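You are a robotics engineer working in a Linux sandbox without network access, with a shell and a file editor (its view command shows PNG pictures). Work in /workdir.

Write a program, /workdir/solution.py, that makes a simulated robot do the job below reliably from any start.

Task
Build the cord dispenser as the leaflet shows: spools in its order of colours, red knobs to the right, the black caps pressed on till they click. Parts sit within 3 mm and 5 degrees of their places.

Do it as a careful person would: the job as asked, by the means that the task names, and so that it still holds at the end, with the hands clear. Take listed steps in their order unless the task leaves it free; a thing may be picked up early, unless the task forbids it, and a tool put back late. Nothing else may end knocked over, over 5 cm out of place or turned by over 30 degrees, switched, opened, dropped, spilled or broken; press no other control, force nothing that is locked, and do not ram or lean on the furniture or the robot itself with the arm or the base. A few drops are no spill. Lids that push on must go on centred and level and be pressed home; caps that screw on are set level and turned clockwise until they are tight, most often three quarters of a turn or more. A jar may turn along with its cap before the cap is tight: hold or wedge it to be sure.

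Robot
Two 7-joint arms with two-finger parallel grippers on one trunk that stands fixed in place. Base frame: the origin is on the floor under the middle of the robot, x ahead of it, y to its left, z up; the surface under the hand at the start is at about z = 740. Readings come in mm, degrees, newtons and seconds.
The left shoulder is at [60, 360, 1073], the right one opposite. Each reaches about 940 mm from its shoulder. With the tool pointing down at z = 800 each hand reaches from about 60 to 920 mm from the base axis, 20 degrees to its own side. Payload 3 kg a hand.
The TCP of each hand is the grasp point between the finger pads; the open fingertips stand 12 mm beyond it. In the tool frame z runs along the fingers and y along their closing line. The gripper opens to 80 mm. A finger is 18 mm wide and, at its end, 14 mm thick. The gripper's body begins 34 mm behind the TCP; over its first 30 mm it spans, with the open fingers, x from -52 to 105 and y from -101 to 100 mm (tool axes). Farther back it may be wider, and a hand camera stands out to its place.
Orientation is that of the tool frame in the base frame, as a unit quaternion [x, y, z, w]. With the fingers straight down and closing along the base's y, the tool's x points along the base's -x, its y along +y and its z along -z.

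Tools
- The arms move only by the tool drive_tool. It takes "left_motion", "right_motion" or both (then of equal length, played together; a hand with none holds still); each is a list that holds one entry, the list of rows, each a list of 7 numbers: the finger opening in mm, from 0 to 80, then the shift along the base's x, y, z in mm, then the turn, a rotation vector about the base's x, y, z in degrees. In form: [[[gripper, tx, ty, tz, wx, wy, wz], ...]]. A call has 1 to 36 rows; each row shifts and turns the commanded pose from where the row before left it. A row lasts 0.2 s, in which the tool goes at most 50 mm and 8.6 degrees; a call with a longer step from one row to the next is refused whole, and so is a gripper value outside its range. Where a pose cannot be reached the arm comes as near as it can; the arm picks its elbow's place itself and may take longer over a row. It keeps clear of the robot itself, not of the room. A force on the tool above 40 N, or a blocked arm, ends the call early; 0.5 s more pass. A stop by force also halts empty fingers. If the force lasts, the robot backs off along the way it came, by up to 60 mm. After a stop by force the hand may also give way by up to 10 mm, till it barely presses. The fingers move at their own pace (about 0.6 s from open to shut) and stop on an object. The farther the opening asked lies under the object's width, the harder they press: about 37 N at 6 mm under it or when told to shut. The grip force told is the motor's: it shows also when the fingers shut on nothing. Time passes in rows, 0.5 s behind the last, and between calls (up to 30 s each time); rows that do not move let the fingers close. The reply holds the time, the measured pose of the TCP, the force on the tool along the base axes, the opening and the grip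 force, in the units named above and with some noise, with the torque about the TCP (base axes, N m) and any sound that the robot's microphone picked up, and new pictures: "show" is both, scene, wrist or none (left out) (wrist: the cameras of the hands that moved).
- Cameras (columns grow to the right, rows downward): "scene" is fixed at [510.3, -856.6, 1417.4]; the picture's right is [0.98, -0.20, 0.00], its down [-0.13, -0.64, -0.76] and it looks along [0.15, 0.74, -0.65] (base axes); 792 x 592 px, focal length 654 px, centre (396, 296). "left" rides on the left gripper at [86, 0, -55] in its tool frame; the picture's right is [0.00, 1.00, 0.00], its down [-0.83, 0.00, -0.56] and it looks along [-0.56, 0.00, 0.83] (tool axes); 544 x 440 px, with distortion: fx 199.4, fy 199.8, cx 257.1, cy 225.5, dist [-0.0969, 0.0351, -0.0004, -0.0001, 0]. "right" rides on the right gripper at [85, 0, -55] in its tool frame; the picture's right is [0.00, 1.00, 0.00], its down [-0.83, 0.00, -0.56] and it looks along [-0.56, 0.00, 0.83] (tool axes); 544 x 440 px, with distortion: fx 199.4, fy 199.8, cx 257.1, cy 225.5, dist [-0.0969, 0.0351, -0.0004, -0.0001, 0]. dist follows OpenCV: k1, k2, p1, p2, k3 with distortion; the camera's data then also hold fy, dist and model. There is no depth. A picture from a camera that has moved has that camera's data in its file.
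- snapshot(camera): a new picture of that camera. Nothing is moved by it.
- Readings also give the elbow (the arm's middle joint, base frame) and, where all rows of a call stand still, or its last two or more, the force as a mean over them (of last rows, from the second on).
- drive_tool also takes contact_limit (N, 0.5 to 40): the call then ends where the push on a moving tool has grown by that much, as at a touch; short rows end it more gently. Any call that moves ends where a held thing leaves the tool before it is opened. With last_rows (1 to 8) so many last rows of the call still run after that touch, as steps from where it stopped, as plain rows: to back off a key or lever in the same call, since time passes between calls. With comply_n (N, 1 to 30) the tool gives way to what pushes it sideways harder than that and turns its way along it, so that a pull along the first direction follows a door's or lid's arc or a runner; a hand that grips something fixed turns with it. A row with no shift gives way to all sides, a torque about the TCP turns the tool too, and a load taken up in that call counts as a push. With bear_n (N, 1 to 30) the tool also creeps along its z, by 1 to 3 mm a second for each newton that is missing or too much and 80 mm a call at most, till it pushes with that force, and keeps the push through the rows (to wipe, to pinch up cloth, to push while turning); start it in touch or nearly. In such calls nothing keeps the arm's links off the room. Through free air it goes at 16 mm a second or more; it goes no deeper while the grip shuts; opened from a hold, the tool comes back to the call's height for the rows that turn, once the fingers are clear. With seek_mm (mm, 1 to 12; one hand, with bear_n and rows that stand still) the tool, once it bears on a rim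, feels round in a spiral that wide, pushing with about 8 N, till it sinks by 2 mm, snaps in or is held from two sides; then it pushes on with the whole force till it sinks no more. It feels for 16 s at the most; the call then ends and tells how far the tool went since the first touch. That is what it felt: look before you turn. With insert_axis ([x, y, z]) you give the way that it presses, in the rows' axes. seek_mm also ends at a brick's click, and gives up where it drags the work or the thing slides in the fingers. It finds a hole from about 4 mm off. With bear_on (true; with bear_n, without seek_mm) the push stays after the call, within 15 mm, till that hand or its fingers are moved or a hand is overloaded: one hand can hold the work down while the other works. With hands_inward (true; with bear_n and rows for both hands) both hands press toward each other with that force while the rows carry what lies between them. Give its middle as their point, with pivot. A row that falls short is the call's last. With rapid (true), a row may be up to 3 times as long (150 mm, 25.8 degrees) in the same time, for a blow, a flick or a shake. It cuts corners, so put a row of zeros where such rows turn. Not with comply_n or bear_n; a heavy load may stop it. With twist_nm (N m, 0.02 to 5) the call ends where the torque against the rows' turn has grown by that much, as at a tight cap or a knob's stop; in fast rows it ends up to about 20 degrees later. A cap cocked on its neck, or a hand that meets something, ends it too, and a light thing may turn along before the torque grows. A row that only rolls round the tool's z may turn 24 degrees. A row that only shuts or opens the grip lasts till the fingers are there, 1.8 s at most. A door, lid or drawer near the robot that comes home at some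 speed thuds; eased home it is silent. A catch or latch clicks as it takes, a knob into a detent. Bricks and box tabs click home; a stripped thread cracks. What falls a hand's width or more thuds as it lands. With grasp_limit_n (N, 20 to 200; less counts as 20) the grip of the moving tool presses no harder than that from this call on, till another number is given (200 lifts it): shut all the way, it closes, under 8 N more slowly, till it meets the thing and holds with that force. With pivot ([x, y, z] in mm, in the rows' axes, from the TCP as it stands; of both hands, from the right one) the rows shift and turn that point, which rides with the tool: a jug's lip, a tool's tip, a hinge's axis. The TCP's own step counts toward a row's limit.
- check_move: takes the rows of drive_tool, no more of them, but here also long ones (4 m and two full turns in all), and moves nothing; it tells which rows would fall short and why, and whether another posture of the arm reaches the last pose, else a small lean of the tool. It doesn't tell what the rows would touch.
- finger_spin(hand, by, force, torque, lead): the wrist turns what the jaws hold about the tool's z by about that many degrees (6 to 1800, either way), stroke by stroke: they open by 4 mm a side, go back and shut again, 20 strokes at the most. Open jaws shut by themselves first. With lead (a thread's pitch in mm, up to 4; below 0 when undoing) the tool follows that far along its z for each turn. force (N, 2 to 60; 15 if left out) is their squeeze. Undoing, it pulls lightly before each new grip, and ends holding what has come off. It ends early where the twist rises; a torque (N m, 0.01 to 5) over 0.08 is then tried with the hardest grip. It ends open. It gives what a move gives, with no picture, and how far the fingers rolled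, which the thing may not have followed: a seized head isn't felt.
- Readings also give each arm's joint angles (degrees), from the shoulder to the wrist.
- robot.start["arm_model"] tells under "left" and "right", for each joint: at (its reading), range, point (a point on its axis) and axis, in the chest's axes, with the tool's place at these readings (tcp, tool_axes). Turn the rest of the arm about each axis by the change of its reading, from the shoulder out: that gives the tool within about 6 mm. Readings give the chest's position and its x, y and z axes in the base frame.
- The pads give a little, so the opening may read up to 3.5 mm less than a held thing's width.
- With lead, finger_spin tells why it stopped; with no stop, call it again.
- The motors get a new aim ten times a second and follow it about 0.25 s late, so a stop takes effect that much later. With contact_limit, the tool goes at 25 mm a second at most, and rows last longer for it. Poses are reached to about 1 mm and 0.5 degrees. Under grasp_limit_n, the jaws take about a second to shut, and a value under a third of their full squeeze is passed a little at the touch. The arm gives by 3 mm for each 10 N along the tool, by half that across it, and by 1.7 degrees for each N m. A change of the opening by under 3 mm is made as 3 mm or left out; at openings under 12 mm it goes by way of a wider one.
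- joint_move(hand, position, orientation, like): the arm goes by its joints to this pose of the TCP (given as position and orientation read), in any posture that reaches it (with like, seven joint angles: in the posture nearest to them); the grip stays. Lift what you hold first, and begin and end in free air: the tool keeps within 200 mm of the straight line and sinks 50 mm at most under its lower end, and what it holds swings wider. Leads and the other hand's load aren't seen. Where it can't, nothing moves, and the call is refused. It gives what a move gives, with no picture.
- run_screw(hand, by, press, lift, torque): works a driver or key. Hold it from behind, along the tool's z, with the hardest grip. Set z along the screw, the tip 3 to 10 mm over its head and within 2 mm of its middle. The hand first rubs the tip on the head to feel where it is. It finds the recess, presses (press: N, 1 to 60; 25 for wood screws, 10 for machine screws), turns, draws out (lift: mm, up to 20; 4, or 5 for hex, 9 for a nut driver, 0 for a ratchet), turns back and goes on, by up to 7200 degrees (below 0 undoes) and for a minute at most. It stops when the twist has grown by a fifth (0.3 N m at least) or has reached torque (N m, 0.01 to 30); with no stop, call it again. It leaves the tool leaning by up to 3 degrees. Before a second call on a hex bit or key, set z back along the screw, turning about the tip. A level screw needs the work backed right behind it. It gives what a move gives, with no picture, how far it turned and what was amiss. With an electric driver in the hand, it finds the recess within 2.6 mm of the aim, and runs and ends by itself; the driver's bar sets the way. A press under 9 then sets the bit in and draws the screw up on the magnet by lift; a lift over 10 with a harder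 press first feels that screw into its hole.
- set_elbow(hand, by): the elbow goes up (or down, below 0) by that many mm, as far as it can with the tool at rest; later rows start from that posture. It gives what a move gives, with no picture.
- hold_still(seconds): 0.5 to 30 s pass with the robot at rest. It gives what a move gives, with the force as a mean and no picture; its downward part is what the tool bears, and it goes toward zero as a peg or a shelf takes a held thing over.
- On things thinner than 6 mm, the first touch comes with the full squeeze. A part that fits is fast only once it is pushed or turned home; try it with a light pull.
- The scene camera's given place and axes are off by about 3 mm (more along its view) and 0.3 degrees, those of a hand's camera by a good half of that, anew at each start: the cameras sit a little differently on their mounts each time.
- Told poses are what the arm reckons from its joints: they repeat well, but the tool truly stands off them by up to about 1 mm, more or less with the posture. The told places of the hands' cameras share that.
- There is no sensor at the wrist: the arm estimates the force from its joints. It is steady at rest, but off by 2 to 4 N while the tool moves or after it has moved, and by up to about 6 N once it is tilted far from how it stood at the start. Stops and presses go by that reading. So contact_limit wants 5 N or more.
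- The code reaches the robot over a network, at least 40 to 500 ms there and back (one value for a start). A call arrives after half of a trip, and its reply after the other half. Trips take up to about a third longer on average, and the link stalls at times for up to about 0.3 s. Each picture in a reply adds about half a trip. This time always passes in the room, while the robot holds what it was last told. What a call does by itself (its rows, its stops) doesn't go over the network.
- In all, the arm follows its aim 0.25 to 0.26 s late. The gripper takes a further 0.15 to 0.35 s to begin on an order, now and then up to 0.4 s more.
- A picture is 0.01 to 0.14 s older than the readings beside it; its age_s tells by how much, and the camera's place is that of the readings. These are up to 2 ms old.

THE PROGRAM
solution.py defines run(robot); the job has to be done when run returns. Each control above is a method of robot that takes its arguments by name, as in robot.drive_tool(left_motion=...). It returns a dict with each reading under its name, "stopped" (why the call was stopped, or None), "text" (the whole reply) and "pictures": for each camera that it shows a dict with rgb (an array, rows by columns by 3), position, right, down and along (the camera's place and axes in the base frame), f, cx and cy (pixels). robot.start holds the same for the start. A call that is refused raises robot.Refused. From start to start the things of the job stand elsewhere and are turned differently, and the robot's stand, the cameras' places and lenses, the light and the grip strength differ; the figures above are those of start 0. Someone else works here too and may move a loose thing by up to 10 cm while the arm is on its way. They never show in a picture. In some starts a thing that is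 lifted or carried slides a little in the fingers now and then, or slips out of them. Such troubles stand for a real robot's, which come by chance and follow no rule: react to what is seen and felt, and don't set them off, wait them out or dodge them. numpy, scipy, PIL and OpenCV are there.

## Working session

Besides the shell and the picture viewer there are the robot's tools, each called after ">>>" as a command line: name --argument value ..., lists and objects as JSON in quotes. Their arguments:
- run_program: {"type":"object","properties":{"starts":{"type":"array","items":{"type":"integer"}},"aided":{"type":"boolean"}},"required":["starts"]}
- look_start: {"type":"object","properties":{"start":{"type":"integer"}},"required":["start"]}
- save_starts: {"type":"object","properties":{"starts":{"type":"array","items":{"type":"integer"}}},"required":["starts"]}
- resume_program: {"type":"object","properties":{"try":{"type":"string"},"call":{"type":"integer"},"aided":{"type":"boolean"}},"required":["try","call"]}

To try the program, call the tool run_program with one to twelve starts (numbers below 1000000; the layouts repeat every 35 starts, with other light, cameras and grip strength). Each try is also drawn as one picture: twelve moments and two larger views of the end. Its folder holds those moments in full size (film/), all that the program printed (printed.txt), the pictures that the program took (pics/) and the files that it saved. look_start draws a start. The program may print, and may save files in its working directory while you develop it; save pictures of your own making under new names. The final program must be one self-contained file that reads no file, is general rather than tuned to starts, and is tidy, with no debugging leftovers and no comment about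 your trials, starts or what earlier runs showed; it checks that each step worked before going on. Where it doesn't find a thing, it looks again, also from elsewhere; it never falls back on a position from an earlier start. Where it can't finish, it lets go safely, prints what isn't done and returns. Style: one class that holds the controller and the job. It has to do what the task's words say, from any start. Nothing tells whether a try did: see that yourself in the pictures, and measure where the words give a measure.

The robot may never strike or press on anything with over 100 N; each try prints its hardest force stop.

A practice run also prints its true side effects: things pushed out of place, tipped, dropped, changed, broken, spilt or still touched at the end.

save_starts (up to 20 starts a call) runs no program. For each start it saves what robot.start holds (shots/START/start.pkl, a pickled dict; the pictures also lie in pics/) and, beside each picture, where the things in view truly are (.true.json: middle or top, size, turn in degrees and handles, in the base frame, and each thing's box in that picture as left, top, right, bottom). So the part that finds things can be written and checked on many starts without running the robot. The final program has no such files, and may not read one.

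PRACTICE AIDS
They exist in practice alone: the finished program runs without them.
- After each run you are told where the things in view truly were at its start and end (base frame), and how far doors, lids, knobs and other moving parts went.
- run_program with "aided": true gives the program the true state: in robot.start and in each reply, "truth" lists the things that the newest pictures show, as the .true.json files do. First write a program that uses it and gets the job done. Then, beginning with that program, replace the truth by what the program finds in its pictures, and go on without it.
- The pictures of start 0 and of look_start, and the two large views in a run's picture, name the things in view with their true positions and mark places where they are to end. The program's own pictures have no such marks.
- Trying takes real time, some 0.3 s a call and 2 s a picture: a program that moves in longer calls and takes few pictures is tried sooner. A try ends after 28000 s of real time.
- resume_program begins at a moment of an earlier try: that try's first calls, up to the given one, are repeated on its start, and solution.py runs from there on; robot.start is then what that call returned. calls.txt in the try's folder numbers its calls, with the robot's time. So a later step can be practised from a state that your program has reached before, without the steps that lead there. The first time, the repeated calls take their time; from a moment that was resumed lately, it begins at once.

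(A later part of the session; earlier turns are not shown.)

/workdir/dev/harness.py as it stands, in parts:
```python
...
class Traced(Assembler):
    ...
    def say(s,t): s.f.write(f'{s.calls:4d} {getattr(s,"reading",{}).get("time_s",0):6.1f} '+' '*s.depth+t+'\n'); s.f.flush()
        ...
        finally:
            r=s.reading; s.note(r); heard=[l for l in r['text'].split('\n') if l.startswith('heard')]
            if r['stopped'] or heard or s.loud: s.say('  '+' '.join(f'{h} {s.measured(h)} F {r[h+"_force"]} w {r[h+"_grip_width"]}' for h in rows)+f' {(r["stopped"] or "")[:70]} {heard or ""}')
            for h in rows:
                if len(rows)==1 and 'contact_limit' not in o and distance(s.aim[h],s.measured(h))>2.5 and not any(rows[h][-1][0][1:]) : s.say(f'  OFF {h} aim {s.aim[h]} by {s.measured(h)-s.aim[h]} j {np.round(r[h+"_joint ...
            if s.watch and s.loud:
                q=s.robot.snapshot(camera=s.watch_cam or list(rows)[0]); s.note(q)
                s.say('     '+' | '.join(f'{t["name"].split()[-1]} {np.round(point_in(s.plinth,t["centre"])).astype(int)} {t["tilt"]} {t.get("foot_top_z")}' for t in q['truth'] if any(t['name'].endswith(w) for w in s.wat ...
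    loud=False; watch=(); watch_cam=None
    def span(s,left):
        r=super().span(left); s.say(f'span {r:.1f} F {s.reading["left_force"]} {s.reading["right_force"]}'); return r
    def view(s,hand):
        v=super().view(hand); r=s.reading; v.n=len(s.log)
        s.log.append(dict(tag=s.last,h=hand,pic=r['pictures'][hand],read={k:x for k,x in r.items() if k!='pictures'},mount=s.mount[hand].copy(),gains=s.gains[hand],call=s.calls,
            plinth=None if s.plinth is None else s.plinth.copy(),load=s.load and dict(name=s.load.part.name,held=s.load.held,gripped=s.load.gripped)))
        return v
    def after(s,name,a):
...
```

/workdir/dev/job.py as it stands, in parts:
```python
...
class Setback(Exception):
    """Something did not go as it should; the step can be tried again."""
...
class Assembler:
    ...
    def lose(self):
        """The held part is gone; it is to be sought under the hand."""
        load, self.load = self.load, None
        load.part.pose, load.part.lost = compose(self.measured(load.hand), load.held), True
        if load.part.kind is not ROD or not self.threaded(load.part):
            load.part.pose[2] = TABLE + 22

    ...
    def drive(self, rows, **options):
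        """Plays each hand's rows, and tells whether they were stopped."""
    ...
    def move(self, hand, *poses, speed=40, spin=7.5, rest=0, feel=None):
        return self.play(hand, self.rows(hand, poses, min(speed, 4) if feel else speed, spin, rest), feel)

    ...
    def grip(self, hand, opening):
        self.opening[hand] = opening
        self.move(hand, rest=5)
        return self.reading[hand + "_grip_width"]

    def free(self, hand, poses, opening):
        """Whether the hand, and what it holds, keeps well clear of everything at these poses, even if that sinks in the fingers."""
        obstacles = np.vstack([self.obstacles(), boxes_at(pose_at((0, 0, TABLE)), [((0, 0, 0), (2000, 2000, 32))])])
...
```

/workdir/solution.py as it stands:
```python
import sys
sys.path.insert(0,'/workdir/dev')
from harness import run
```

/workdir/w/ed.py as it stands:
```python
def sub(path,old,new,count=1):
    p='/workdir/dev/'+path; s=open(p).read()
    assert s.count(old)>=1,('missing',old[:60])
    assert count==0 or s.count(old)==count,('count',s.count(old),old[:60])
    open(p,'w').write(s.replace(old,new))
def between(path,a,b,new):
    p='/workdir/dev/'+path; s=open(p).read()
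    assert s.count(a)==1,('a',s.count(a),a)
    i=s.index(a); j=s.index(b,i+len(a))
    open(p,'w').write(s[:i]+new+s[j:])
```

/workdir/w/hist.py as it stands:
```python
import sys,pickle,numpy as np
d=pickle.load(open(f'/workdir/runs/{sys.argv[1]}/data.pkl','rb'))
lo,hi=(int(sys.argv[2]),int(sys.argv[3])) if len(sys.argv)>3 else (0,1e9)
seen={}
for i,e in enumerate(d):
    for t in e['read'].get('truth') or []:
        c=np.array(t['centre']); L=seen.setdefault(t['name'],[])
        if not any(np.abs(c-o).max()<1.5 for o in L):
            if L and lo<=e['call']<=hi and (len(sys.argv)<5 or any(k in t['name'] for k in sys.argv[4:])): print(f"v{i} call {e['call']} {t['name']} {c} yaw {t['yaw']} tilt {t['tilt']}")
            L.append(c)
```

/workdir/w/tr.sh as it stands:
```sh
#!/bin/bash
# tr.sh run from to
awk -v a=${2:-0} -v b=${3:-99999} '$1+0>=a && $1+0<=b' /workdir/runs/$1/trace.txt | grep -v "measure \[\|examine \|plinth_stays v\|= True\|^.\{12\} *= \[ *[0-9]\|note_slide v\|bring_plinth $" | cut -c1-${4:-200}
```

>>> run_program --starts '[4,5,6,8,9,10,11,12]' --aided true

```text
start 4: the program ran to its end; ended at 747 s after 294 calls; force stops 1, the hardest at 42 N; side effects: none; picture: runs/033_start4/film.png
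truly, at the start (base frame, mm): dispenser plinth middle [787.0, -119.0, 757.0], turned -87.0 degrees; dispenser cheek middle [832.0, -356.0, 781.0], turned -86.0 degrees; dispenser cheek middle [837.0, -435.0, 781.0], turned -86.0 degrees; cherry cord spool middle [817.0, 80.0, 765.0], turned 0.0 degrees; tangerine cord spool middle [755.0, 160.0, 765.0], turned 0.0 degrees; canary cord spool middle [879.0, 80.0, 765.0], turned 0.0 degrees; fern cord spool middle [755.0, 80.0, 765.0], turned 0.0 degrees; cobalt cord spool middle [879.0, 160.0, 765.0], turned 0.0 degrees; iris cord spool middle [817.0, 160.0, 765.0], turned 0.0 degrees; spool rod middle [685.0, -406.0, 767.0], turned -176.0 degrees; spool rod middle [740.0, -402.0, 767.0], turned -176.0 degrees; rod cap middle [694.0, 160.0, 761.0], turned 180.0 degrees; rod cap middle [694.0, 80.0, 761.0], turned 180.0 degrees; spool pack middle [672.0, 375.0, 759.0], turned -95.0 degrees; spool pack middle [760.0, 375.0, 759.0], turned -84.0 degrees; spool board middle [790.0, 120.0, 749.0], turned -90.0 degrees
truly, at the end (base frame, mm): dispenser plinth middle [662.0, -69.0, 757.0], turned -91.0 degrees; dispenser cheek middle [661.0, -143.0, 782.0], turned -91.0 degrees; dispenser cheek middle [663.0, 6.0, 782.0], turned -91.0 degrees; cherry cord spool middle [634.0, -22.0, 782.0], turned 1.0 degrees; tangerine cord spool middle [634.0, -69.0, 783.0], turned -1.0 degrees; canary cord spool middle [633.0, -115.0, 782.0], turned -1.0 degrees; fern cord spool middle [691.0, -24.0, 782.0], turned -1.0 degrees; cobalt cord spool middle [690.0, -69.0, 783.0], turned -1.0 degrees; iris cord spool middle [690.0, -116.0, 782.0], turned -1.0 degrees; spool rod middle [634.0, -73.0, 782.0], turned 179.0 degrees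; spool rod middle [690.0, -74.0, 782.0], turned 179.0 degrees; rod cap middle [691.0, 19.0, 782.0], turned 0.0 degrees; rod cap middle [635.0, 20.0, 782.0], turned 179.0 degrees; calculator middle [400.0, -630.0, 810.0], turned 174.0 degrees; spool pack middle [672.0, 469.0, 759.0], turned -86.0 degrees; spool pack middle [672.0, 375.0, 759.0], turned -95.0 degrees
The cord dispenser is built.
worst 1.6 far 0  [] cpu 35

start 5: the program ran to its end; ended at 669 s after 261 calls; force stops 0; side effects: none; picture: runs/033_start5/film.png
truly, at the start (base frame, mm): dispenser plinth middle [713.0, -107.0, 757.0], turned -86.0 degrees; dispenser cheek middle [797.0, -320.0, 781.0], turned -93.0 degrees; dispenser cheek middle [792.0, -399.0, 781.0], turned -93.0 degrees; cherry cord spool middle [767.0, 130.0, 765.0], turned 0.0 degrees; tangerine cord spool middle [705.0, 210.0, 765.0], turned 0.0 degrees; canary cord spool middle [829.0, 130.0, 765.0], turned 0.0 degrees; fern cord spool middle [705.0, 130.0, 765.0], turned 0.0 degrees; cobalt cord spool middle [829.0, 210.0, 765.0], turned 0.0 degrees; iris cord spool middle [767.0, 210.0, 765.0], turned 0.0 degrees; spool rod middle [644.0, -352.0, 767.0], turned 177.0 degrees; spool rod middle [699.0, -355.0, 767.0], turned 177.0 degrees; rod cap middle [644.0, 210.0, 761.0], turned 180.0 degrees; rod cap middle [644.0, 130.0, 761.0], turned 180.0 degrees; rod board middle [739.0, -356.0, 753.0], turned -93.0 degrees; spool board middle [740.0, 170.0, 749.0], turned -90.0 degrees; spool pack middle [622.0, 425.0, 759.0], turned -95.0 degrees
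truly, at the end (base frame, mm): dispenser plinth middle [662.0, -58.0, 757.0], turned -91.0 degrees; dispenser cheek middle [661.0, -133.0, 782.0], turned -90.0 degrees; dispenser cheek middle [663.0, 17.0, 782.0], turned -91.0 degrees; cherry cord spool middle [634.0, -12.0, 782.0], turned 179.0 degrees; tangerine cord spool middle [635.0, -59.0, 782.0], turned -1.0 degrees; canary cord spool middle [634.0, -104.0, 782.0], turned -1.0 degrees; fern cord spool middle [691.0, -13.0, 783.0], turned -1.0 degrees; cobalt cord spool middle [690.0, -59.0, 783.0], turned 179.0 degrees; iris cord spool middle [690.0, -105.0, 782.0], turned -1.0 degrees; spool rod middle [634.0, -62.0, 782.0], turned 179.0 degrees; spool rod middle [690.0, -62.0, 782.0], turned 179.0 degrees; rod cap middle [635.0, 31.0, 782.0], turned 0.0 degrees; rod cap middle [691.0, 31.0, 782.0], turned 179.0 degrees; spool pack middle [622.0, 425.0, 759.0], turned -95.0 degrees; calculator middle [350.0, -580.0, 810.0], turned 174.0 degrees; spool pack middle [622.0, 519.0, 759.0], turned -86.0 degrees
The cord dispenser is built.
worst 1.8 far 0  [] cpu 39

start 6: the program ran to its end; ended at 279 s after 111 calls; force stops 0; side effects: none; picture: runs/033_start6/film.png
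truly, at the start (base frame, mm): dispenser plinth middle [749.0, -82.0, 757.0], turned -89.0 degrees; dispenser cheek middle [786.0, -319.0, 781.0], turned -90.0 degrees; dispenser cheek middle [786.0, -399.0, 781.0], turned -90.0 degrees; cherry cord spool middle [767.0, 130.0, 765.0], turned 0.0 degrees; tangerine cord spool middle [705.0, 210.0, 765.0], turned 0.0 degrees; canary cord spool middle [829.0, 130.0, 765.0], turned 0.0 degrees; fern cord spool middle [705.0, 130.0, 765.0], turned 0.0 degrees; cobalt cord spool middle [829.0, 210.0, 765.0], turned 0.0 degrees; iris cord spool middle [767.0, 210.0, 765.0], turned 0.0 degrees; spool rod middle [636.0, -360.0, 767.0], turned 180.0 degrees; spool rod middle [691.0, -360.0, 767.0], turned 180.0 degrees; rod cap middle [644.0, 210.0, 761.0], turned 180.0 degrees; rod cap middle [644.0, 130.0, 761.0], turned 180.0 degrees; spool pack middle [622.0, 425.0, 759.0], turned -95.0 degrees; spool board middle [740.0, 170.0, 749.0], turned -90.0 degrees; spool pack middle [710.0, 425.0, 759.0], turned -84.0 degrees
truly, at the end (base frame, mm): dispenser plinth middle [749.0, -81.0, 757.0], turned -89.0 degrees; dispenser cheek middle [755.0, -156.0, 791.0], turned -89.0 degrees; dispenser cheek middle [786.0, -393.0, 781.0], turned -89.0 degrees; cherry cord spool middle [767.0, 130.0, 765.0], turned 0.0 degrees; tangerine cord spool middle [705.0, 210.0, 765.0], turned 0.0 degrees; canary cord spool middle [829.0, 130.0, 765.0], turned 0.0 degrees; fern cord spool middle [705.0, 130.0, 765.0], turned 0.0 degrees; cobalt cord spool middle [829.0, 210.0, 765.0], turned 0.0 degrees; iris cord spool middle [767.0, 210.0, 765.0], turned 0.0 degrees; spool rod middle [636.0, -353.0, 767.0], turned -179.0 degrees;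 spool rod middle [691.0, -352.0, 767.0], turned -179.0 degrees; rod cap middle [644.0, 210.0, 761.0], turned 180.0 degrees; rod cap middle [644.0, 130.0, 761.0], turned 180.0 degrees; spool pack middle [622.0, 425.0, 759.0], turned -95.0 degrees; leaflet middle [996.0, -100.0, 873.0], turned -96.0 degrees; spool pack middle [622.0, 519.0, 759.0], turned -86.0 degrees
CRASH /workdir/dev/harness.py", line 98, in g
    if len(s.events)>6: raise RuntimeError('too many setbacks')
                        ^^^^^^^^^^^^^^^^^^^^^^^^^^^^^^^^^^^^^^^
RuntimeError: too many setbacks

worst 336.8 far 11 dispenser cheek [1.6 4.7 9.3] 10 ['16:the right cheek slipped out of the fingers', '33:the right cheek slipped out of the fingers', '42:the right hand does not reach its place', '50:the right hand does not reach its place', '62:the right hand does not reach its place', '72:the right hand does not reach its place'] cpu 17

start 8: the program ran to its end; ended at 877 s after 310 calls; force stops 0; side effects: none; picture: runs/033_start8/film.png
truly, at the start (base frame, mm): dispenser plinth middle [773.0, -81.0, 757.0], turned -105.0 degrees; dispenser cheek middle [814.0, -307.0, 781.0], turned -77.0 degrees; dispenser cheek middle [831.0, -385.0, 781.0], turned -77.0 degrees; cherry cord spool middle [817.0, 130.0, 765.0], turned 0.0 degrees; tangerine cord spool middle [755.0, 210.0, 765.0], turned 0.0 degrees; canary cord spool middle [879.0, 130.0, 765.0], turned 0.0 degrees; fern cord spool middle [755.0, 130.0, 765.0], turned 0.0 degrees; cobalt cord spool middle [879.0, 210.0, 765.0], turned 0.0 degrees; iris cord spool middle [817.0, 210.0, 765.0], turned 0.0 degrees; spool rod middle [676.0, -380.0, 767.0], turned -167.0 degrees; spool rod middle [730.0,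 -368.0, 767.0], turned -167.0 degrees; rod cap middle [694.0, 210.0, 761.0], turned 180.0 degrees; rod cap middle [694.0, 130.0, 761.0], turned 180.0 degrees; rod board middle [769.0, -358.0, 753.0], turned -77.0 degrees; spool board middle [790.0, 170.0, 749.0], turned -90.0 degrees
truly, at the end (base frame, mm): dispenser plinth middle [684.0, -23.0, 757.0], turned -91.0 degrees; dispenser cheek middle [683.0, -97.0, 782.0], turned -91.0 degrees; dispenser cheek middle [686.0, 52.0, 782.0], turned -91.0 degrees; cherry cord spool middle [658.0, 23.0, 783.0], turned -1.0 degrees; tangerine cord spool middle [657.0, -23.0, 782.0], turned -1.0 degrees; canary cord spool middle [656.0, -68.0, 782.0], turned -1.0 degrees; fern cord spool middle [714.0, 22.0, 783.0], turned -1.0 degrees; cobalt cord spool middle [712.0, -25.0, 782.0], turned -1.0 degrees; iris cord spool middle [712.0, -70.0, 782.0], turned -1.0 degrees; spool rod middle [656.0, -26.0, 782.0], turned 179.0 degrees; spool rod middle [712.0, -28.0, 782.0], turned 179.0 degrees; rod cap middle [714.0, 65.0, 782.0], turned -1.0 degrees; rod cap middle [658.0, 67.0, 782.0], turned -1.0 degrees; calculator middle [400.0, -580.0, 810.0], turned 174.0 degrees; rubber stamp middle [430.0, -700.0, 839.0], turned -172.0 degrees; spool pack middle [672.0, 425.0, 759.0], turned -95.0 degrees
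The cord dispenser is built.
worst 1.7 far 0  [] cpu 41

start 9: the program ran to its end; ended at 781 s after 285 calls; force stops 0; side effects: none; picture: runs/033_start9/film.png
truly, at the start (base frame, mm): dispenser plinth middle [756.0, -63.0, 757.0], turned -98.0 degrees; dispenser cheek middle [834.0, -325.0, 781.0], turned -88.0 degrees; dispenser cheek middle [837.0, -405.0, 781.0], turned -88.0 degrees; cherry cord spool middle [817.0, 130.0, 765.0], turned 0.0 degrees; tangerine cord spool middle [755.0, 210.0, 765.0], turned 0.0 degrees; canary cord spool middle [879.0, 130.0, 765.0], turned 0.0 degrees; fern cord spool middle [755.0, 130.0, 765.0], turned 0.0 degrees; cobalt cord spool middle [879.0, 210.0, 765.0], turned 0.0 degrees; iris cord spool middle [817.0, 210.0, 765.0], turned 0.0 degrees; spool rod middle [685.0, -372.0, 767.0], turned -178.0 degrees; spool rod middle [740.0, -370.0, 767.0], turned -178.0 degrees; rod cap middle [694.0, 210.0, 761.0], turned 180.0 degrees; rod cap middle [694.0, 130.0, 761.0], turned 180.0 degrees; rod board middle [780.0, -367.0, 753.0], turned -88.0 degrees; spool pack middle [672.0, 425.0, 759.0], turned -95.0 degrees; spool board middle [790.0, 170.0, 749.0], turned -90.0 degrees
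truly, at the end (base frame, mm): dispenser plinth middle [686.0, -23.0, 757.0], turned -91.0 degrees; dispenser cheek middle [685.0, -98.0, 782.0], turned -91.0 degrees; dispenser cheek middle [687.0, 51.0, 782.0], turned -91.0 degrees; cherry cord spool middle [659.0, 22.0, 783.0], turned -1.0 degrees; tangerine cord spool middle [659.0, -24.0, 782.0], turned -1.0 degrees; canary cord spool middle [658.0, -69.0, 782.0], turned -1.0 degrees; fern cord spool middle [716.0, 22.0, 782.0], turned -1.0 degrees; cobalt cord spool middle [714.0, -24.0, 783.0], turned -1.0 degrees; iris cord spool middle [714.0, -70.0, 782.0], turned -1.0 degrees; spool rod middle [658.0, -27.0, 782.0], turned 179.0 degrees; spool rod middle [714.0, -28.0, 782.0], turned 179.0 degrees; rod cap middle [659.0, 66.0, 782.0], turned -1.0 degrees; rod cap middle [716.0, 65.0, 782.0], turned -1.0 degrees; calculator middle [400.0, -580.0, 810.0], turned 174.0 degrees; rubber stamp middle [430.0, -700.0, 839.0], turned -172.0 degrees; spool pack middle [672.0, 425.0, 759.0], turned -95.0 degrees
The cord dispenser is built.
worst 1.8 far 0  [] cpu 32

start 10: the program ran to its end; ended at 688 s after 280 calls; force stops 0; side effects: none; picture: runs/033_start10/film.png
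truly, at the start (base frame, mm): dispenser plinth middle [743.0, -101.0, 757.0], turned -98.0 degrees; dispenser cheek middle [800.0, -326.0, 781.0], turned -95.0 degrees; dispenser cheek middle [793.0, -406.0, 781.0], turned -95.0 degrees; cherry cord spool middle [767.0, 130.0, 765.0], turned 0.0 degrees; tangerine cord spool middle [705.0, 210.0, 765.0], turned 0.0 degrees; canary cord spool middle [829.0, 130.0, 765.0], turned 0.0 degrees; fern cord spool middle [705.0, 130.0, 765.0], turned 0.0 degrees; cobalt cord spool middle [829.0, 210.0, 765.0], turned 0.0 degrees; iris cord spool middle [767.0, 210.0, 765.0], turned 0.0 degrees; spool rod middle [647.0, -354.0, 767.0], turned 175.0 degrees; spool rod middle [701.0, -359.0, 767.0], turned 175.0 degrees; rod cap middle [644.0, 210.0, 761.0], turned 180.0 degrees; rod cap middle [644.0, 130.0, 761.0], turned 180.0 degrees; spool pack middle [622.0, 425.0, 759.0], turned -95.0 degrees; spool pack middle [710.0, 425.0, 759.0], turned -84.0 degrees; spool board middle [740.0, 170.0, 749.0], turned -90.0 degrees
truly, at the end (base frame, mm): dispenser plinth middle [679.0, -33.0, 757.0], turned -91.0 degrees; dispenser cheek middle [677.0, -108.0, 782.0], turned -91.0 degrees; dispenser cheek middle [679.0, 42.0, 782.0], turned -91.0 degrees; cherry cord spool middle [652.0, 13.0, 783.0], turned -1.0 degrees; tangerine cord spool middle [651.0, -34.0, 782.0], turned -1.0 degrees; canary cord spool middle [650.0, -79.0, 782.0], turned 179.0 degrees; fern cord spool middle [708.0, 12.0, 783.0], turned -1.0 degrees; cobalt cord spool middle [706.0, -35.0, 783.0], turned 179.0 degrees; iris cord spool middle [707.0, -80.0, 782.0], turned -1.0 degrees; spool rod middle [650.0, -36.0, 782.0], turned -1.0 degrees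; spool rod middle [706.0, -37.0, 782.0], turned 179.0 degrees; rod cap middle [652.0, 57.0, 782.0], turned -1.0 degrees; rod cap middle [708.0, 56.0, 782.0], turned -1.0 degrees; spool pack middle [622.0, 425.0, 759.0], turned -95.0 degrees; calculator middle [350.0, -580.0, 810.0], turned 174.0 degrees; spool pack middle [622.0, 519.0, 759.0], turned -86.0 degrees
The cord dispenser is built.
worst 2.0 far 0  [] cpu 36

start 11: the program ran to its end; ended at 755 s after 308 calls; force stops 0; side effects: none; picture: runs/033_start11/film.png
truly, at the start (base frame, mm): dispenser plinth middle [761.0, -147.0, 757.0], turned -112.0 degrees; dispenser cheek middle [837.0, -378.0, 781.0], turned -92.0 degrees; dispenser cheek middle [834.0, -458.0, 781.0], turned -92.0 degrees; cherry cord spool middle [817.0, 80.0, 765.0], turned 0.0 degrees; tangerine cord spool middle [755.0, 160.0, 765.0], turned 0.0 degrees; canary cord spool middle [879.0, 80.0, 765.0], turned 0.0 degrees; fern cord spool middle [755.0, 80.0, 765.0], turned 0.0 degrees; cobalt cord spool middle [879.0, 160.0, 765.0], turned 0.0 degrees; iris cord spool middle [817.0, 160.0, 765.0], turned 0.0 degrees; spool rod middle [685.0, -412.0, 767.0], turned 178.0 degrees; spool rod middle [740.0, -414.0, 767.0], turned 178.0 degrees; rod cap middle [694.0, 160.0, 761.0], turned 180.0 degrees; rod cap middle [694.0, 80.0, 761.0], turned 180.0 degrees; rod board middle [780.0, -415.0, 753.0], turned -92.0 degrees; spool board middle [790.0, 120.0, 749.0], turned -90.0 degrees; spool pack middle [672.0, 375.0, 759.0], turned -95.0 degrees
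truly, at the end (base frame, mm): dispenser plinth middle [663.0, -70.0, 757.0], turned -91.0 degrees; dispenser cheek middle [662.0, -145.0, 782.0], turned -91.0 degrees; dispenser cheek middle [664.0, 4.0, 782.0], turned -91.0 degrees; cherry cord spool middle [636.0, -25.0, 783.0], turned -1.0 degrees; tangerine cord spool middle [636.0, -71.0, 783.0], turned -1.0 degrees; canary cord spool middle [635.0, -116.0, 783.0], turned -1.0 degrees; fern cord spool middle [692.0, -26.0, 782.0], turned -1.0 degrees; cobalt cord spool middle [691.0, -72.0, 782.0], turned -1.0 degrees; iris cord spool middle [691.0, -117.0, 782.0], turned -1.0 degrees; spool rod middle [635.0, -74.0, 782.0], turned 179.0 degrees; spool rod middle [691.0, -75.0, 782.0], turned 179.0 degrees; rod cap middle [693.0, 18.0, 782.0], turned -1.0 degrees; rod cap middle [637.0, 19.0, 782.0], turned -1.0 degrees; calculator middle [400.0, -630.0, 810.0], turned 174.0 degrees; spool pack middle [672.0, 469.0, 759.0], turned -86.0 degrees; spool pack middle [672.0, 375.0, 759.0], turned -95.0 degrees
The cord dispenser is built.
worst 1.9 far 0  [] cpu 41

start 12: the program ran to its end; ended at 824 s after 345 calls; force stops 1, the hardest at 40 N; side effects: none; picture: runs/033_start12/film.png
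truly, at the start (base frame, mm): dispenser plinth middle [719.0, -189.0, 757.0], turned -107.0 degrees; dispenser cheek middle [774.0, -411.0, 781.0], turned -85.0 degrees; dispenser cheek middle [781.0, -490.0, 781.0], turned -85.0 degrees; cherry cord spool middle [767.0, 30.0, 765.0], turned 0.0 degrees; tangerine cord spool middle [705.0, 110.0, 765.0], turned 0.0 degrees; canary cord spool middle [829.0, 30.0, 765.0], turned 0.0 degrees; fern cord spool middle [705.0, 30.0, 765.0], turned 0.0 degrees; cobalt cord spool middle [829.0, 110.0, 765.0], turned 0.0 degrees; iris cord spool middle [767.0, 110.0, 765.0], turned 0.0 degrees; spool rod middle [628.0, -464.0, 767.0], turned -175.0 degrees; spool rod middle [683.0, -460.0, 767.0], turned -175.0 degrees; rod cap middle [644.0, 110.0, 761.0], turned 180.0 degrees; rod cap middle [644.0, 30.0, 761.0], turned 180.0 degrees; spool board middle [740.0, 70.0, 749.0], turned -90.0 degrees; spool pack middle [622.0, 325.0, 759.0], turned -95.0 degrees; spool pack middle [710.0, 325.0, 759.0], turned -84.0 degrees
truly, at the end (base frame, mm): dispenser plinth middle [615.0, -120.0, 757.0], turned -91.0 degrees; dispenser cheek middle [614.0, -194.0, 782.0], turned -91.0 degrees; dispenser cheek middle [616.0, -45.0, 782.0], turned -91.0 degrees; cherry cord spool middle [587.0, -73.0, 782.0], turned -1.0 degrees; tangerine cord spool middle [587.0, -121.0, 782.0], turned -1.0 degrees; canary cord spool middle [586.0, -165.0, 782.0], turned -1.0 degrees; fern cord spool middle [643.0, -73.0, 782.0], turned 1.0 degrees; cobalt cord spool middle [643.0, -120.0, 782.0], turned -1.0 degrees; iris cord spool middle [643.0, -166.0, 782.0], turned -2.0 degrees; spool rod middle [587.0, -124.0, 782.0], turned 179.0 degrees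; spool rod middle [643.0, -123.0, 782.0], turned 179.0 degrees; rod cap middle [588.0, -31.0, 782.0], turned 179.0 degrees; rod cap middle [644.0, -30.0, 782.0], turned -1.0 degrees; spool pack middle [622.0, 419.0, 759.0], turned -86.0 degrees; spool pack middle [622.0, 325.0, 759.0], turned -95.0 degrees; spool pack middle [710.0, 419.0, 759.0], turned -92.0 degrees
The cord dispenser is built.
worst 2.0 far 0  ['107:the left hand was stopped: stopped in row 1 (', '133:the red spool slipped out of the fingers'] cpu 35
```

```bash
cd /workdir; w/tr.sh 033_start6 8 75 230; python3 w/hist.py 033_start6 0 120 cheek plinth
```

```text
   8   30.5   = [v4 v5 v6] plinth [749.3 -82.7 767.9 -89.1] true-est [-0.3  0.7  0.1] 
   8   30.5  fetch right cheek [right left] [[73.5  0.  13.7 90.   0.   0. ]]
   8   30.5   locate right cheek
  10   36.7    =  [ 786.6 -319.5  781.1    0.3    0.     0. ] true-est [-0.6  0.5 -0.1] yaw -90.0 tilt 0
  10   36.7   close_on right cheek plan(right [ 0.  0. 11.  0.  8.  0.] at [ 786.6 -319.5  792.1    0.3    8.     0. ] cost 12)
  14   46.9    =  w 9.1
  15   48.2   = right
  16   49.9  lose 
  16   49.9    right [ 773.6 -263.3  840.2    0.2    8.    -0. ] F [0.1, 0.1, 2.4] w 0.0 stopped in row 6 (right hand): the held thing left the tool; the comma 
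  16   49.9  SETBACK the right cheek slipped out of the fingers
  16   49.9 recover 
  18   52.3 set_cheek right cheek
  18   52.3  see_plinth right
  20   58.8   = [v9 v10] plinth [749.1 -82.8 768.2 -89. ] true-est [-0.1  0.8  0. ] 
  20   58.8  fetch right cheek [right left] [[73.5  0.  13.7 90.   0.   0. ]]
  20   58.8   locate right cheek
  22   64.5    survey 0
  25   74.6     = [v13 v14 v15]
  27   85.7    =  [ 786.3 -319.8  781.     0.3    0.     0. ] true-est [-0.3  0.9 -0. ] yaw -90.0 tilt 0
  27   85.7   close_on right cheek plan(right [ 0.  0. 11.  0.  8.  0.] at [ 786.3 -319.8  792.     0.3    8.     0. ] cost 12)
  31   95.9    =  w 9.1
  32   97.2   = right
  33   98.8  lose 
  33   98.8    right [ 780.9 -296.2  840.6    0.3    7.8   -0.3] F [-3.4, 0.1, -1.0] w 0.0 stopped in row 4 (right hand): the held thing left the tool; the comma 
  33   98.8  SETBACK the right cheek slipped out of the fingers
  33   98.8 recover 
  35  101.2 set_cheek right cheek
  35  101.2  see_plinth right
  38  111.1   = [v18 v19] plinth [749.1 -82.9 768.2 -89. ] true-est [-0.1  0.9  0. ] 
  38  111.1  fetch right cheek [right left] [[73.5  0.  13.7 90.   0.   0. ]]
  38  111.1   locate right cheek
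  40  117.0    =  [ 781.  -299.2  765.5   -0.1   -0.    -0.3] true-est [  6.1 -19.9  15.5] yaw -90.0 tilt 0
  40  117.0   close_on right cheek plan(right [ 0.  0. 29.  0.  0.  0.] at [ 781.  -299.1  794.5   -0.1   -0.    -0.3] cost 45)
  41  120.8      OFF right aim [ 781.  -299.   814.    -0.1   -0.    -0.3] by [ 3.8 -1.3  9.6 -0.1  0.5 -0.8] j [ 3. 49.  2. 81. -3. 49.  7.] 
  42  122.3      OFF right aim [ 781.  -299.   814.    -0.1   -0.    -0.3] by [ 3.6 -1.1  9.8  0.1  0.8 -0.1] j [ 3. 49.  2. 82. -3. 48.  6.] 
  42  122.3    SETBACK the right hand does not reach its place
  42  122.3 recover 
  44  125.0 set_cheek right cheek
  44  125.0  see_plinth right
  45  128.0     OFF right aim [ 737.9 -107.9  878.6   66.     0.     0. ] by [-3.8  0.2 -9.9  0.  -0.5  0.9] j [  8.  46.  16.  83. -14.  55. -38.] 
  46  131.2   = [v22 v23] plinth [749.1 -82.9 768.3 -89. ] true-est [-0.1  0.9  0. ] 
  46  131.2  fetch right cheek [right left] [[73.5  0.  13.7 90.   0.   0. ]]
  46  131.2   locate right cheek
  48  137.2    =  [ 782.2 -308.5  767.     0.    -0.    -0.3] true-est [ 2.8 -9.5 14. ] yaw -90.0 tilt 0
  48  137.2   close_on right cheek plan(right [ 0.  0. 29.  0.  0.  0.] at [ 782.2 -308.4  796.     0.    -0.    -0.3] cost 45)
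  49  140.8      OFF right aim [ 782.2 -308.3  815.5    0.    -0.    -0.3] by [ 3.2  0.   8.2 -0.1  0.5 -0.3] j [ 2. 49.  2. 82. -3. 49.  6.] 
  50  142.2      OFF right aim [ 782.2 -308.3  815.5    0.    -0.    -0.3] by [ 3.1  0.1  8.1  0.1  0.9 -0.6] j [ 2. 49.  2. 82. -3. 48.  6.] 
  50  142.2    SETBACK the right hand does not reach its place
  50  142.2 recover 
  52  145.0 set_cheek right cheek
  52  145.0  see_plinth right
  53  148.1     OFF right aim [ 737.9 -107.9  878.7   66.     0.     0. ] by [-2.3  0.5 -9.5  0.4 -0.5  0.2] j [  8.  45.  16.  83. -14.  54. -38.] 
  54  151.2   = [v26 v27] plinth [749.3 -82.8 768.2 -89. ] true-est [-0.3  0.8  0. ] 
  54  151.2  fetch right cheek [right left] [[73.5  0.  13.7 90.   0.   0. ]]
  54  151.2   locate right cheek
  56  157.1    =  [ 783.3 -310.5  771.    -0.2   -0.    -0.3] true-est [ 1.7 -7.5 10. ] yaw -90.0 tilt 0
  56  157.1   close_on right cheek plan(right [ 0.  0. 29.  0.  0.  0.] at [ 783.3 -310.4  800.    -0.2   -0.    -0.3] cost 45)
  57  160.7      OFF right aim [ 783.3 -310.3  819.5   -0.2   -0.    -0.3] by [ 0.4  0.3  4.5 -0.3  0.2 -0.2] j [ 2. 49.  3. 82. -3. 49.  6.] 
  58  162.0      OFF right aim [ 783.3 -310.3  819.5   -0.2   -0.    -0.3] by [ 0.4  0.1  4.3 -0.3  0.4 -0.2] j [ 2. 49.  3. 82. -3. 49.  6.] 
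  59  163.3      OFF right aim [ 783.  -310.3  816.5    0.    -0.3   -0.1] by [ 0.7  0.2  7.2 -0.2  0.5 -0.4] j [ 2. 49.  3. 82. -3. 49.  6.] 
  60  164.5      OFF right aim [ 782.8 -310.5  813.6    0.    -0.4    0. ] by [ 0.9  0.3 10.1 -0.3  0.5 -0.2] j [ 2. 49.  3. 82. -3. 49.  6.] 
  61  165.8      OFF right aim [ 782.5 -310.5  810.7    0.1   -0.5   -0.1] by [ 1.3  0.4 12.9 -0.3  0.4 -0.3] j [ 2. 49.  3. 81. -3. 50.  6.] 
  62  167.0      OFF right aim [ 782.1 -310.6  807.8    0.1   -0.5    0. ] by [ 1.8  0.4 15.8 -0.2  0.6 -0.3] j [ 2. 49.  3. 81. -3. 49.  6.] 
  62  167.0    SETBACK the right hand does not reach its place
  62  167.0 recover 
  64  170.0 set_cheek right cheek
  64  170.0  see_plinth right
  65  173.0     OFF right aim [ 738.1 -107.8  878.6   66.     0.     0. ] by [-1.  -0.6 -4.5  0.4  0.1  0.1] j [  7.  45.  17.  83. -14.  54. -38.] 
  66  176.2   = [v30 v31] plinth [749.3 -82.7 768.1 -89. ] true-est [-0.3  0.7 -0. ] 
  66  176.2  fetch right cheek [right left] [[73.5  0.  13.7 90.   0.   0. ]]
  66  176.2   locate right cheek
  68  182.2    =  [ 783.4 -310.4  770.4   -0.1    0.    -0.3] true-est [ 1.6 -7.7 10.5] yaw -90.0 tilt 0
  68  182.2   close_on right cheek plan(right [ 0.  0. 29.  0.  0.  0.] at [ 783.4 -310.3  799.4   -0.1    0.    -0.3] cost 45)
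  69  185.8      OFF right aim [ 783.4 -310.2  819.    -0.1    0.    -0.3] by [ 1.6 -0.3  4.8 -0.4  0.1 -0.1] j [ 3. 49.  1. 81. -2. 50.  5.] 
  70  187.1      OFF right aim [ 783.4 -310.2  819.    -0.1    0.    -0.3] by [ 1.6 -0.4  4.6 -0.2  0.3 -0.2] j [ 3. 49.  1. 82. -2. 49.  5.] 
  71  188.3      OFF right aim [ 782.2 -309.9  815.7    0.1   -0.2   -0.1] by [ 2.7 -0.6  7.8 -0.1  0.5 -0.5] j [ 3. 49.  1. 81. -2. 49.  5.] 
  72  189.6      OFF right aim [ 781.1 -309.6  812.5    0.    -0.4    0.1] by [-1.4  0.5 -5.4  0.3 -0.2  0.2] j [ 2. 50.  2. 82. -2. 48.  4.] 
  72  189.6    SETBACK the right hand does not reach its place
  72  189.6 recover 
  74  193.1 set_cheek right cheek
  74  193.1  see_plinth right
  75  196.2     OFF right aim [ 738.2 -107.8  878.5   66.     0.     0. ] by [-1.5  0.3 -5.5  0.  -0.5  0.1] j [  9.  45.  15.  83. -14.  55. -38.] 
v0 call 1 dispenser cheek [ 786. -399.  781.] yaw -90.0 tilt 0
v38 call 83 dispenser cheek [ 752. -156.  838.] yaw -89.0 tilt 0
v38 call 83 dispenser cheek [ 786. -393.  781.] yaw -89.0 tilt 0
v39 call 107 dispenser cheek [ 755. -156.  791.] yaw -89.0 tilt 10
```

```bash
cd /workdir; w/tr.sh 033_start12 100 150 250; python3 w/hist.py 033_start12 95 160 spool; grep -h "stopped\|heard" runs/033_start{4,5,8,9,10,11,12}/trace.txt | grep " right " | grep -o "F \[[^]]*\]\|heard.*\|stopped.*" | tr '\n' ' ' | cut -c1-1800
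```

```text
 100  249.1  see_plinth left
 102  254.1   = [v31 v32] plinth [ 613.8 -119.5  767.9  -91.1] true-est [ 0.2 -0.5  0.1] green [-45.9  28.   14.5   0. ] purple [46.3 28.  14.5  0. ]
 102  254.1 set_spool blue spool
 102  254.1  fetch blue spool [left right] [[ 0.  28.  14.5  0.   0.   0. ]]
 102  254.1   locate blue spool
 104  261.0    =  [828.9 110.7 765.3  90.4   0.    0. ] true-est [-0.7 -0.1 -0.3] yaw 0.0 tilt 90
 104  261.0   close_on blue spool plan(left [0.  0.  7.5 0.  0.  0. ] at [827.8 110.7 772.7 -89.6   0.    8. ] cost 9)
 107  266.9      left [828.2 110.7 772.6 -89.3  -0.1   7.9] F [-0.2, 0.1, 0.6] w 28.1 stopped in row 1 (left hand): the force on the tool passed its limit a 
 107  266.9    SETBACK the left hand was stopped: stopped in row 1 (left hand): the force on the tool passed its limit at 40 N (the readings are from after the stop); the commanded pose is now the measured one
 107  266.9 recover 
 110  271.7 see_plinth left
 112  277.5  = [v35 v36] plinth [ 613.7 -119.6  768.   -91.1] true-est [ 0.3 -0.4  0.1] green [-45.9  28.   14.5   0. ] purple [46.2 28.  14.5  0. ]
 112  277.5 set_spool blue spool
 112  277.5  fetch blue spool [left right] [[ 0.  28.  14.5  0.   0.   0. ]]
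 112  277.5   locate blue spool
 114  284.4    =  [830.2 110.6 765.3  90.4   0.    0. ] true-est [-0.6 -0.8 -0.3] yaw 0.0 tilt 90
 114  284.4   close_on blue spool plan(left [0.  0.  7.5 0.  0.  0. ] at [829.2 110.6 772.7 -89.6   0.    8. ] cost 9)
 117  291.3    =  w 27.8
 118  292.4   = left
 119  297.5   =  held-gripped [0. 0. 0. 0. 0. 0.] true-est [ 1.3 -0.2  0.2] yaw -2.0 tilt 90
 122  303.1  let_go [ 641.7 -120.2  782.5  -91.1    0.     0. ] [ 0.1 28.  14.5  0.   0.   0. ]
 123  306.1  see_plinth left
 125  311.1   = [v40 v41] plinth [ 613.8 -119.6  767.7  -91.1] true-est [ 0.2 -0.4  0.1] green [-45.9  28.   14.5   0. ] blue [ 0.2 28.  14.5  0. ] purple [46.4 28.  14.5  0. ]
 125  311.1 set_spool red spool
 125  311.1  fetch red spool [left right] [[-45.9 -28.   14.5   0.    0.    0. ]]
 125  311.1   locate red spool
 127  317.7    =  [767.6  30.9 765.3  90.3   0.    0. ] true-est [-0.9 -0.4 -0.3] yaw -180.0 tilt 90
 127  317.7   close_on red spool plan(left [0.  0.  7.5 0.  0.  0. ] at [767.6  30.9 772.8 -89.7   0.    0. ] cost 1)
 131  325.5    =  w 28.1
 132  326.7   = left
 133  329.1  lose 
 133  329.1    left [686.8 -16.3 860.7 -90.1  -0.1   0.4] F [-0.4, -0.2, -0.6] w 0.0 stopped in row 9 (left hand): the held thing left the tool; the comman 
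 133  329.1  SETBACK the red spool slipped out of the fingers
 133  329.1 recover 
 135  330.9 see_plinth left
 137  335.9  = [v44 v45] plinth [ 613.9 -119.7  767.6  -91.1] true-est [ 0.1 -0.3  0.1] green [-46.   28.   14.5   0. ] blue [-0.  28.  14.5  0. ] purple [46.1 28.  14.5  0. ]
 137  335.9 set_spool red spool
 137  335.9  fetch red spool [left right] [[-45.9 -28.   14.5   0.    0.    0. ]]
 137  335.9   locate red spool
 140  343.8    =  [713.2 -76.5 755.1  89.9   0.    0. ] true-est [-1.5  0.2 -0.1] yaw -1.0 tilt 90
 140  343.8   close_on red spool plan(right [ 0.  0.  4. 90.  0.  0.] at [713.2 -76.5 759.1  -0.1   0.    0. ] cost 18)
 144  357.2    =  w 44.4
 145  358.4   set_down [704.6  30.5 765.3  90.8   0.    0. ]
 146  361.4    note_slide None
 146  361.4     =  held-gripped [ 0.  0.  0.  0. -0.  0.] true-est [-0.6  0.  -1.4] yaw 1.0 tilt 90
 148  365.0    let_go [704.6  30.5 765.3  90.8   0.    0. ]
 149  368.0   locate red spool
v31 call 101 iris cord spool [ 642. -167.  782.] yaw -1.0 tilt 90
v35 call 111 cobalt cord spool [831. 110. 765.] yaw 0.0 tilt 90
v35 call 111 spool board [742.  70. 749.] yaw -90.0 tilt 0
v39 call 119 cobalt cord spool [ 641. -121.  833.] yaw -2.0 tilt 90
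v40 call 124 cobalt cord spool [ 643. -121.  782.] yaw -1.0 tilt 90
v44 call 136 cherry cord spool [713. -78. 755.] yaw -1.0 tilt 90
v49 call 151 cherry cord spool [706.  31. 765.] yaw 1.0 tilt 90
v51 call 158 cherry cord spool [587. -77. 831.] yaw -1.0 tilt 90
F [-1.0, 30.8, 7.4] F [-2.8, -32.8, 2.4] heard: snap'] F [-0.4, 4.2, 0.0] F [0.6, -3.2, -0.5] stopped in row 2 (right hand): the force on the tool passed its limit  ['heard: snap'] F [0.6, 21.8, 2.0] F [-1.0, -21.8, 2.3] heard: snap'] F [-2.0, 23.8, 3.1] F [-3.4, -25.8, 3.9] heard: snap'] F [-5.4, 29.0, 4.8] F [-1.1, -32.3, 4.9] heard: snap'] F [0.4, 21.9, 5.6] F [0.2, -26.4, 1.0] heard: snap'] F [-1.5, 20.9, 0.3] F [-1.6, -22.2, 3.4] heard: snap'] F [-1.5, 23.1, 3.9] F [0.1, -23.3, 0.6] heard: snap'] F [-5.6, 31.5, 7.3] F [-1.3, -32.9, 3.1] heard: snap'] F [2.0, 27.6, 4.3] F [-0.3, -29.8, 4.4] heard: snap'] F [-0.4, 21.9, 3.3] F [0.1, -23.0, 5.3] heard: snap'] F [-2.7, 25.8, 4.6] F [0.5, -26.5, 1.4] heard: snap'] F [-1.0, 14.6, 2.8] F [-0.1, -15.4, 1.0] heard: snap'] F [-3.4, 21.5, 7.1] F [-1.9, -22.0, 2.1] heard: snap'] 
```

```bash
cd /workdir; ls -d runs/*/ | wc -l; for f in runs/*/trace.txt; do n=$(grep -c "close_on" $f); s=$(grep "left the tool" $f | grep -v SETBACK | sed 's/ F .*stopped in/ /' | cut -c1-80 | tr '\n' '|'); p=$(grep "slipped out" $f | grep SETBACK | sed 's/.*SETBACK the //; s/ slipped.*//' | tr '\n' ','); [ $n -gt 3 ] && echo "$(dirname $f | cut -c6-) grips $n $p $s"; done; grep -h "note_slide" -A2 runs/03*/trace.txt runs/02[6-8]*/trace.txt | grep -o "held-gripped.*" | awk -F'true-est' '{print $2}' | tr -d '[]' | awk '{if ($3<-2.5 || $3>2.5 || $1>2.5 || $1<-2.5) print}' | head -30
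```

```text
72
021_start0 grips 48  
022_start0 grips 11 red spool,red spool,  231  502.4      right [799.4 -27.9 827.1  65.4  24.1   0. ]  row 13 (right hand| 329  718.5      left [ 816.2    3.7  823.4 -140.   -26.1   -0.1]  row 1 (left h|
023_start1 grips 10  
023_start2 grips 29  
023_start3 grips 17  
023_start4 grips 24 blue spool,  196  357.2     left [ 863.5  159.4  813.  -146.1  -21.6    1.5]  row 17 (left h|
023_start5 grips 9  
023_start6 grips 13  
023_start7 grips 11  
023_start8 grips 12  
024_start3 grips 11  
025_start1 grips 16  
025_start3 grips 19  
026_start1 grips 13  
026_start3 grips 17  
028_start0 grips 16 blue spool,   90  272.4     left [828.7 161.4 795.4 -90.4  -0.1   3.8]  row 3 (left hand): t|
028_start2 grips 17  
028_start4 grips 19  
028_start5 grips 14  
028_start7 grips 15  
033_start10 grips 13  
033_start11 grips 15  
033_start12 grips 17 red spool,  133  329.1    left [686.8 -16.3 860.7 -90.1  -0.1   0.4]  row 9 (left hand): th|
033_start4 grips 15  
033_start5 grips 13  
033_start6 grips 7 right cheek,right cheek,   16   49.9    right [ 773.6 -263.3  840.2    0.2    8.    -0. ]  row 6 (right h|  33   98.8    right [ 780.9 -296.2  840.6    0.3    7.8   -0.3]  row 4 (right h|
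033_start8 grips 15  
033_start9 grips 15  
  1.4 -0.7  4.  yaw -1.0 tilt 90
  0.9 -0.4  3.1 yaw 178.0 tilt 90
 0.8 0.4 3.5 yaw -176.0 tilt 90
```

```bash
cd /workdir/w; python3 - <<'E'
from ed import *
sub('job.py','''        self.opening[hand] = opening
        self.move(hand, rest=5)
        return self.reading[hand + "_grip_width"]
''','''        self.opening[hand] = opening
        for _ in range(2):
            if not self.drive({hand: self.rows(hand, [], rest=5)}):
                break
        return self.reading[hand + "_grip_width"]
''')
s=open('/workdir/dev/harness.py').read()
s=s.replace('''    loud=False; watch=()''','''    drops={}
    def play(s,hand,rows,feel=None,show=False):
        """drops: part name -> share of its next long carry at which the fingers open."""
        L=s.load
        if L and L.hand==hand and L.part.name in s.drops and not feel and np.linalg.norm((rows[-1][1]-s.aim[hand])[:2])>45:
            moving=[i for i,(r,_) in enumerate(rows) if np.hypot(r[1],r[2])>1]
            k=moving[int(s.drops.pop(L.part.name)*len(moving))]
            if k<30:
                rows=[([L.width+14 if i>=max(k-2,0) else r[0],*r[1:]],p) for i,(r,p) in enumerate(rows[:k+2])]
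                s.say(f'DROP {L.part.name} row {k}'); s.load=None; s.drive({hand:rows}); s.load=L
                s.opening[hand]=0; s.lose(); s.drive({hand:s.rows(hand,[],rest=3)})
                raise Setback(f'{L.part.name} was dropped')
        return super().play(hand,rows,feel,show)
    loud=False; watch=()''')
s=s.replace("if len(s.events)>6:","if len(s.events)>s.patience:").replace("    drops={}","    drops={}; patience=8")
open('/workdir/dev/harness.py','w').write(s)
E
cat > build.py <<'E'
"""Concatenates dev/core, see, job into one file."""
import re,sys
parts=[open(f'/workdir/dev/{n}.py').read() for n in ('core','see','job')]
body=[re.sub(r'^(?:(?:from|import) .*\n)+\n*','',p) for p in parts]
head='''"""Builds the cord dispenser: cheeks into the plinth, spools in the leaflet's order, rods from the right, caps from the left.

A pose is (x, y, z, heading, pitch, roll) in mm and degrees. Everything is found with the hand cameras.
"""
from contextlib import suppress
from itertools import islice, permutations, product

import cv2
import numpy as np
from scipy.spatial.transform import Rotation

'''
open(sys.argv[1] if len(sys.argv)>1 else '/workdir/solution.py','w').write(head+'\n\n'.join(body))
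E
python3 build.py; cd ..; python3 -c "import solution"; wc solution.py
```

```text
 1769 11120 91515 solution.py
```

>>> run_program --starts '[1013,1014]'

```text
start 1013: the program ran to its end; ended at 760 s after 290 calls; force stops 0; side effects: none; picture: runs/034_start1013/film.png
truly, at the start (base frame, mm): dispenser plinth middle [797.0, -61.0, 757.0], turned -84.0 degrees; dispenser cheek middle [845.0, -314.0, 781.0], turned -93.0 degrees; dispenser cheek middle [841.0, -394.0, 781.0], turned -93.0 degrees; cherry cord spool middle [817.0, 130.0, 765.0], turned 0.0 degrees; tangerine cord spool middle [755.0, 210.0, 765.0], turned 0.0 degrees; canary cord spool middle [879.0, 130.0, 765.0], turned 0.0 degrees; fern cord spool middle [755.0, 130.0, 765.0], turned 0.0 degrees; cobalt cord spool middle [879.0, 210.0, 765.0], turned 0.0 degrees; iris cord spool middle [817.0, 210.0, 765.0], turned 0.0 degrees; spool rod middle [692.0, -347.0, 767.0], turned 177.0 degrees; spool rod middle [747.0, -350.0, 767.0], turned 177.0 degrees; rod cap middle [694.0, 210.0, 761.0], turned 180.0 degrees; rod cap middle [694.0, 130.0, 761.0], turned 180.0 degrees; spool pack middle [672.0, 519.0, 759.0], turned -86.0 degrees; rod board middle [788.0, -351.0, 753.0], turned -93.0 degrees; spool pack middle [760.0, 519.0, 759.0], turned -92.0 degrees
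truly, at the end (base frame, mm): dispenser plinth middle [688.0, -24.0, 757.0], turned -91.0 degrees; dispenser cheek middle [687.0, -99.0, 782.0], turned -91.0 degrees; dispenser cheek middle [689.0, 50.0, 782.0], turned -91.0 degrees; cherry cord spool middle [661.0, 22.0, 782.0], turned -1.0 degrees; tangerine cord spool middle [660.0, -25.0, 782.0], turned 179.0 degrees; canary cord spool middle [660.0, -70.0, 782.0], turned -1.0 degrees; fern cord spool middle [717.0, 21.0, 782.0], turned -1.0 degrees; cobalt cord spool middle [716.0, -25.0, 782.0], turned -1.0 degrees; iris cord spool middle [716.0, -71.0, 782.0], turned -2.0 degrees; spool rod middle [660.0, -28.0, 782.0], turned 179.0 degrees; spool rod middle [716.0, -29.0, 782.0], turned 179.0 degrees; rod cap middle [717.0, 64.0, 782.0], turned 179.0 degrees; rod cap middle [661.0, 65.0, 782.0], turned 179.0 degrees; calculator middle [400.0, -580.0, 810.0], turned 174.0 degrees; rubber stamp middle [430.0, -700.0, 839.0], turned -172.0 degrees; spool pack middle [760.0, 425.0, 759.0], turned -84.0 degrees
The cord dispenser is built.

start 1014: the program ran to its end; ended at 831 s after 314 calls; force stops 0; side effects: none; picture: runs/034_start1014/film.png
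truly, at the start (base frame, mm): dispenser plinth middle [772.0, -63.0, 757.0], turned -89.0 degrees; dispenser cheek middle [830.0, -326.0, 781.0], turned -89.0 degrees; dispenser cheek middle [832.0, -406.0, 781.0], turned -89.0 degrees; cherry cord spool middle [817.0, 130.0, 765.0], turned 0.0 degrees; tangerine cord spool middle [755.0, 210.0, 765.0], turned 0.0 degrees; canary cord spool middle [879.0, 130.0, 765.0], turned 0.0 degrees; fern cord spool middle [755.0, 130.0, 765.0], turned 0.0 degrees; cobalt cord spool middle [879.0, 210.0, 765.0], turned 0.0 degrees; iris cord spool middle [817.0, 210.0, 765.0], turned 0.0 degrees; spool rod middle [680.0, -370.0, 767.0], turned -179.0 degrees; spool rod middle [735.0, -369.0, 767.0], turned -179.0 degrees; rod cap middle [694.0, 210.0, 761.0], turned 180.0 degrees; rod cap middle [694.0, 130.0, 761.0], turned 180.0 degrees; spool pack middle [672.0, 425.0, 759.0], turned -95.0 degrees; spool board middle [790.0, 170.0, 749.0], turned -90.0 degrees; spool pack middle [760.0, 425.0, 759.0], turned -84.0 degrees
truly, at the end (base frame, mm): dispenser plinth middle [686.0, -14.0, 757.0], turned -91.0 degrees; dispenser cheek middle [684.0, -89.0, 782.0], turned -91.0 degrees; dispenser cheek middle [687.0, 60.0, 782.0], turned -91.0 degrees; cherry cord spool middle [659.0, 32.0, 783.0], turned -1.0 degrees; tangerine cord spool middle [658.0, -15.0, 783.0], turned -1.0 degrees; canary cord spool middle [657.0, -60.0, 782.0], turned -1.0 degrees; fern cord spool middle [715.0, 31.0, 782.0], turned -1.0 degrees; cobalt cord spool middle [713.0, -14.0, 782.0], turned -1.0 degrees; iris cord spool middle [714.0, -61.0, 782.0], turned -1.0 degrees; spool rod middle [657.0, -17.0, 782.0], turned 179.0 degrees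; spool rod middle [713.0, -18.0, 782.0], turned 179.0 degrees; rod cap middle [715.0, 75.0, 782.0], turned 179.0 degrees; rod cap middle [659.0, 76.0, 782.0], turned 179.0 degrees; calculator middle [400.0, -580.0, 810.0], turned 174.0 degrees; rubber stamp middle [430.0, -700.0, 839.0], turned -172.0 degrees; mat middle [760.0, 472.0, 742.0], turned -90.0 degrees
The cord dispenser is built.
```

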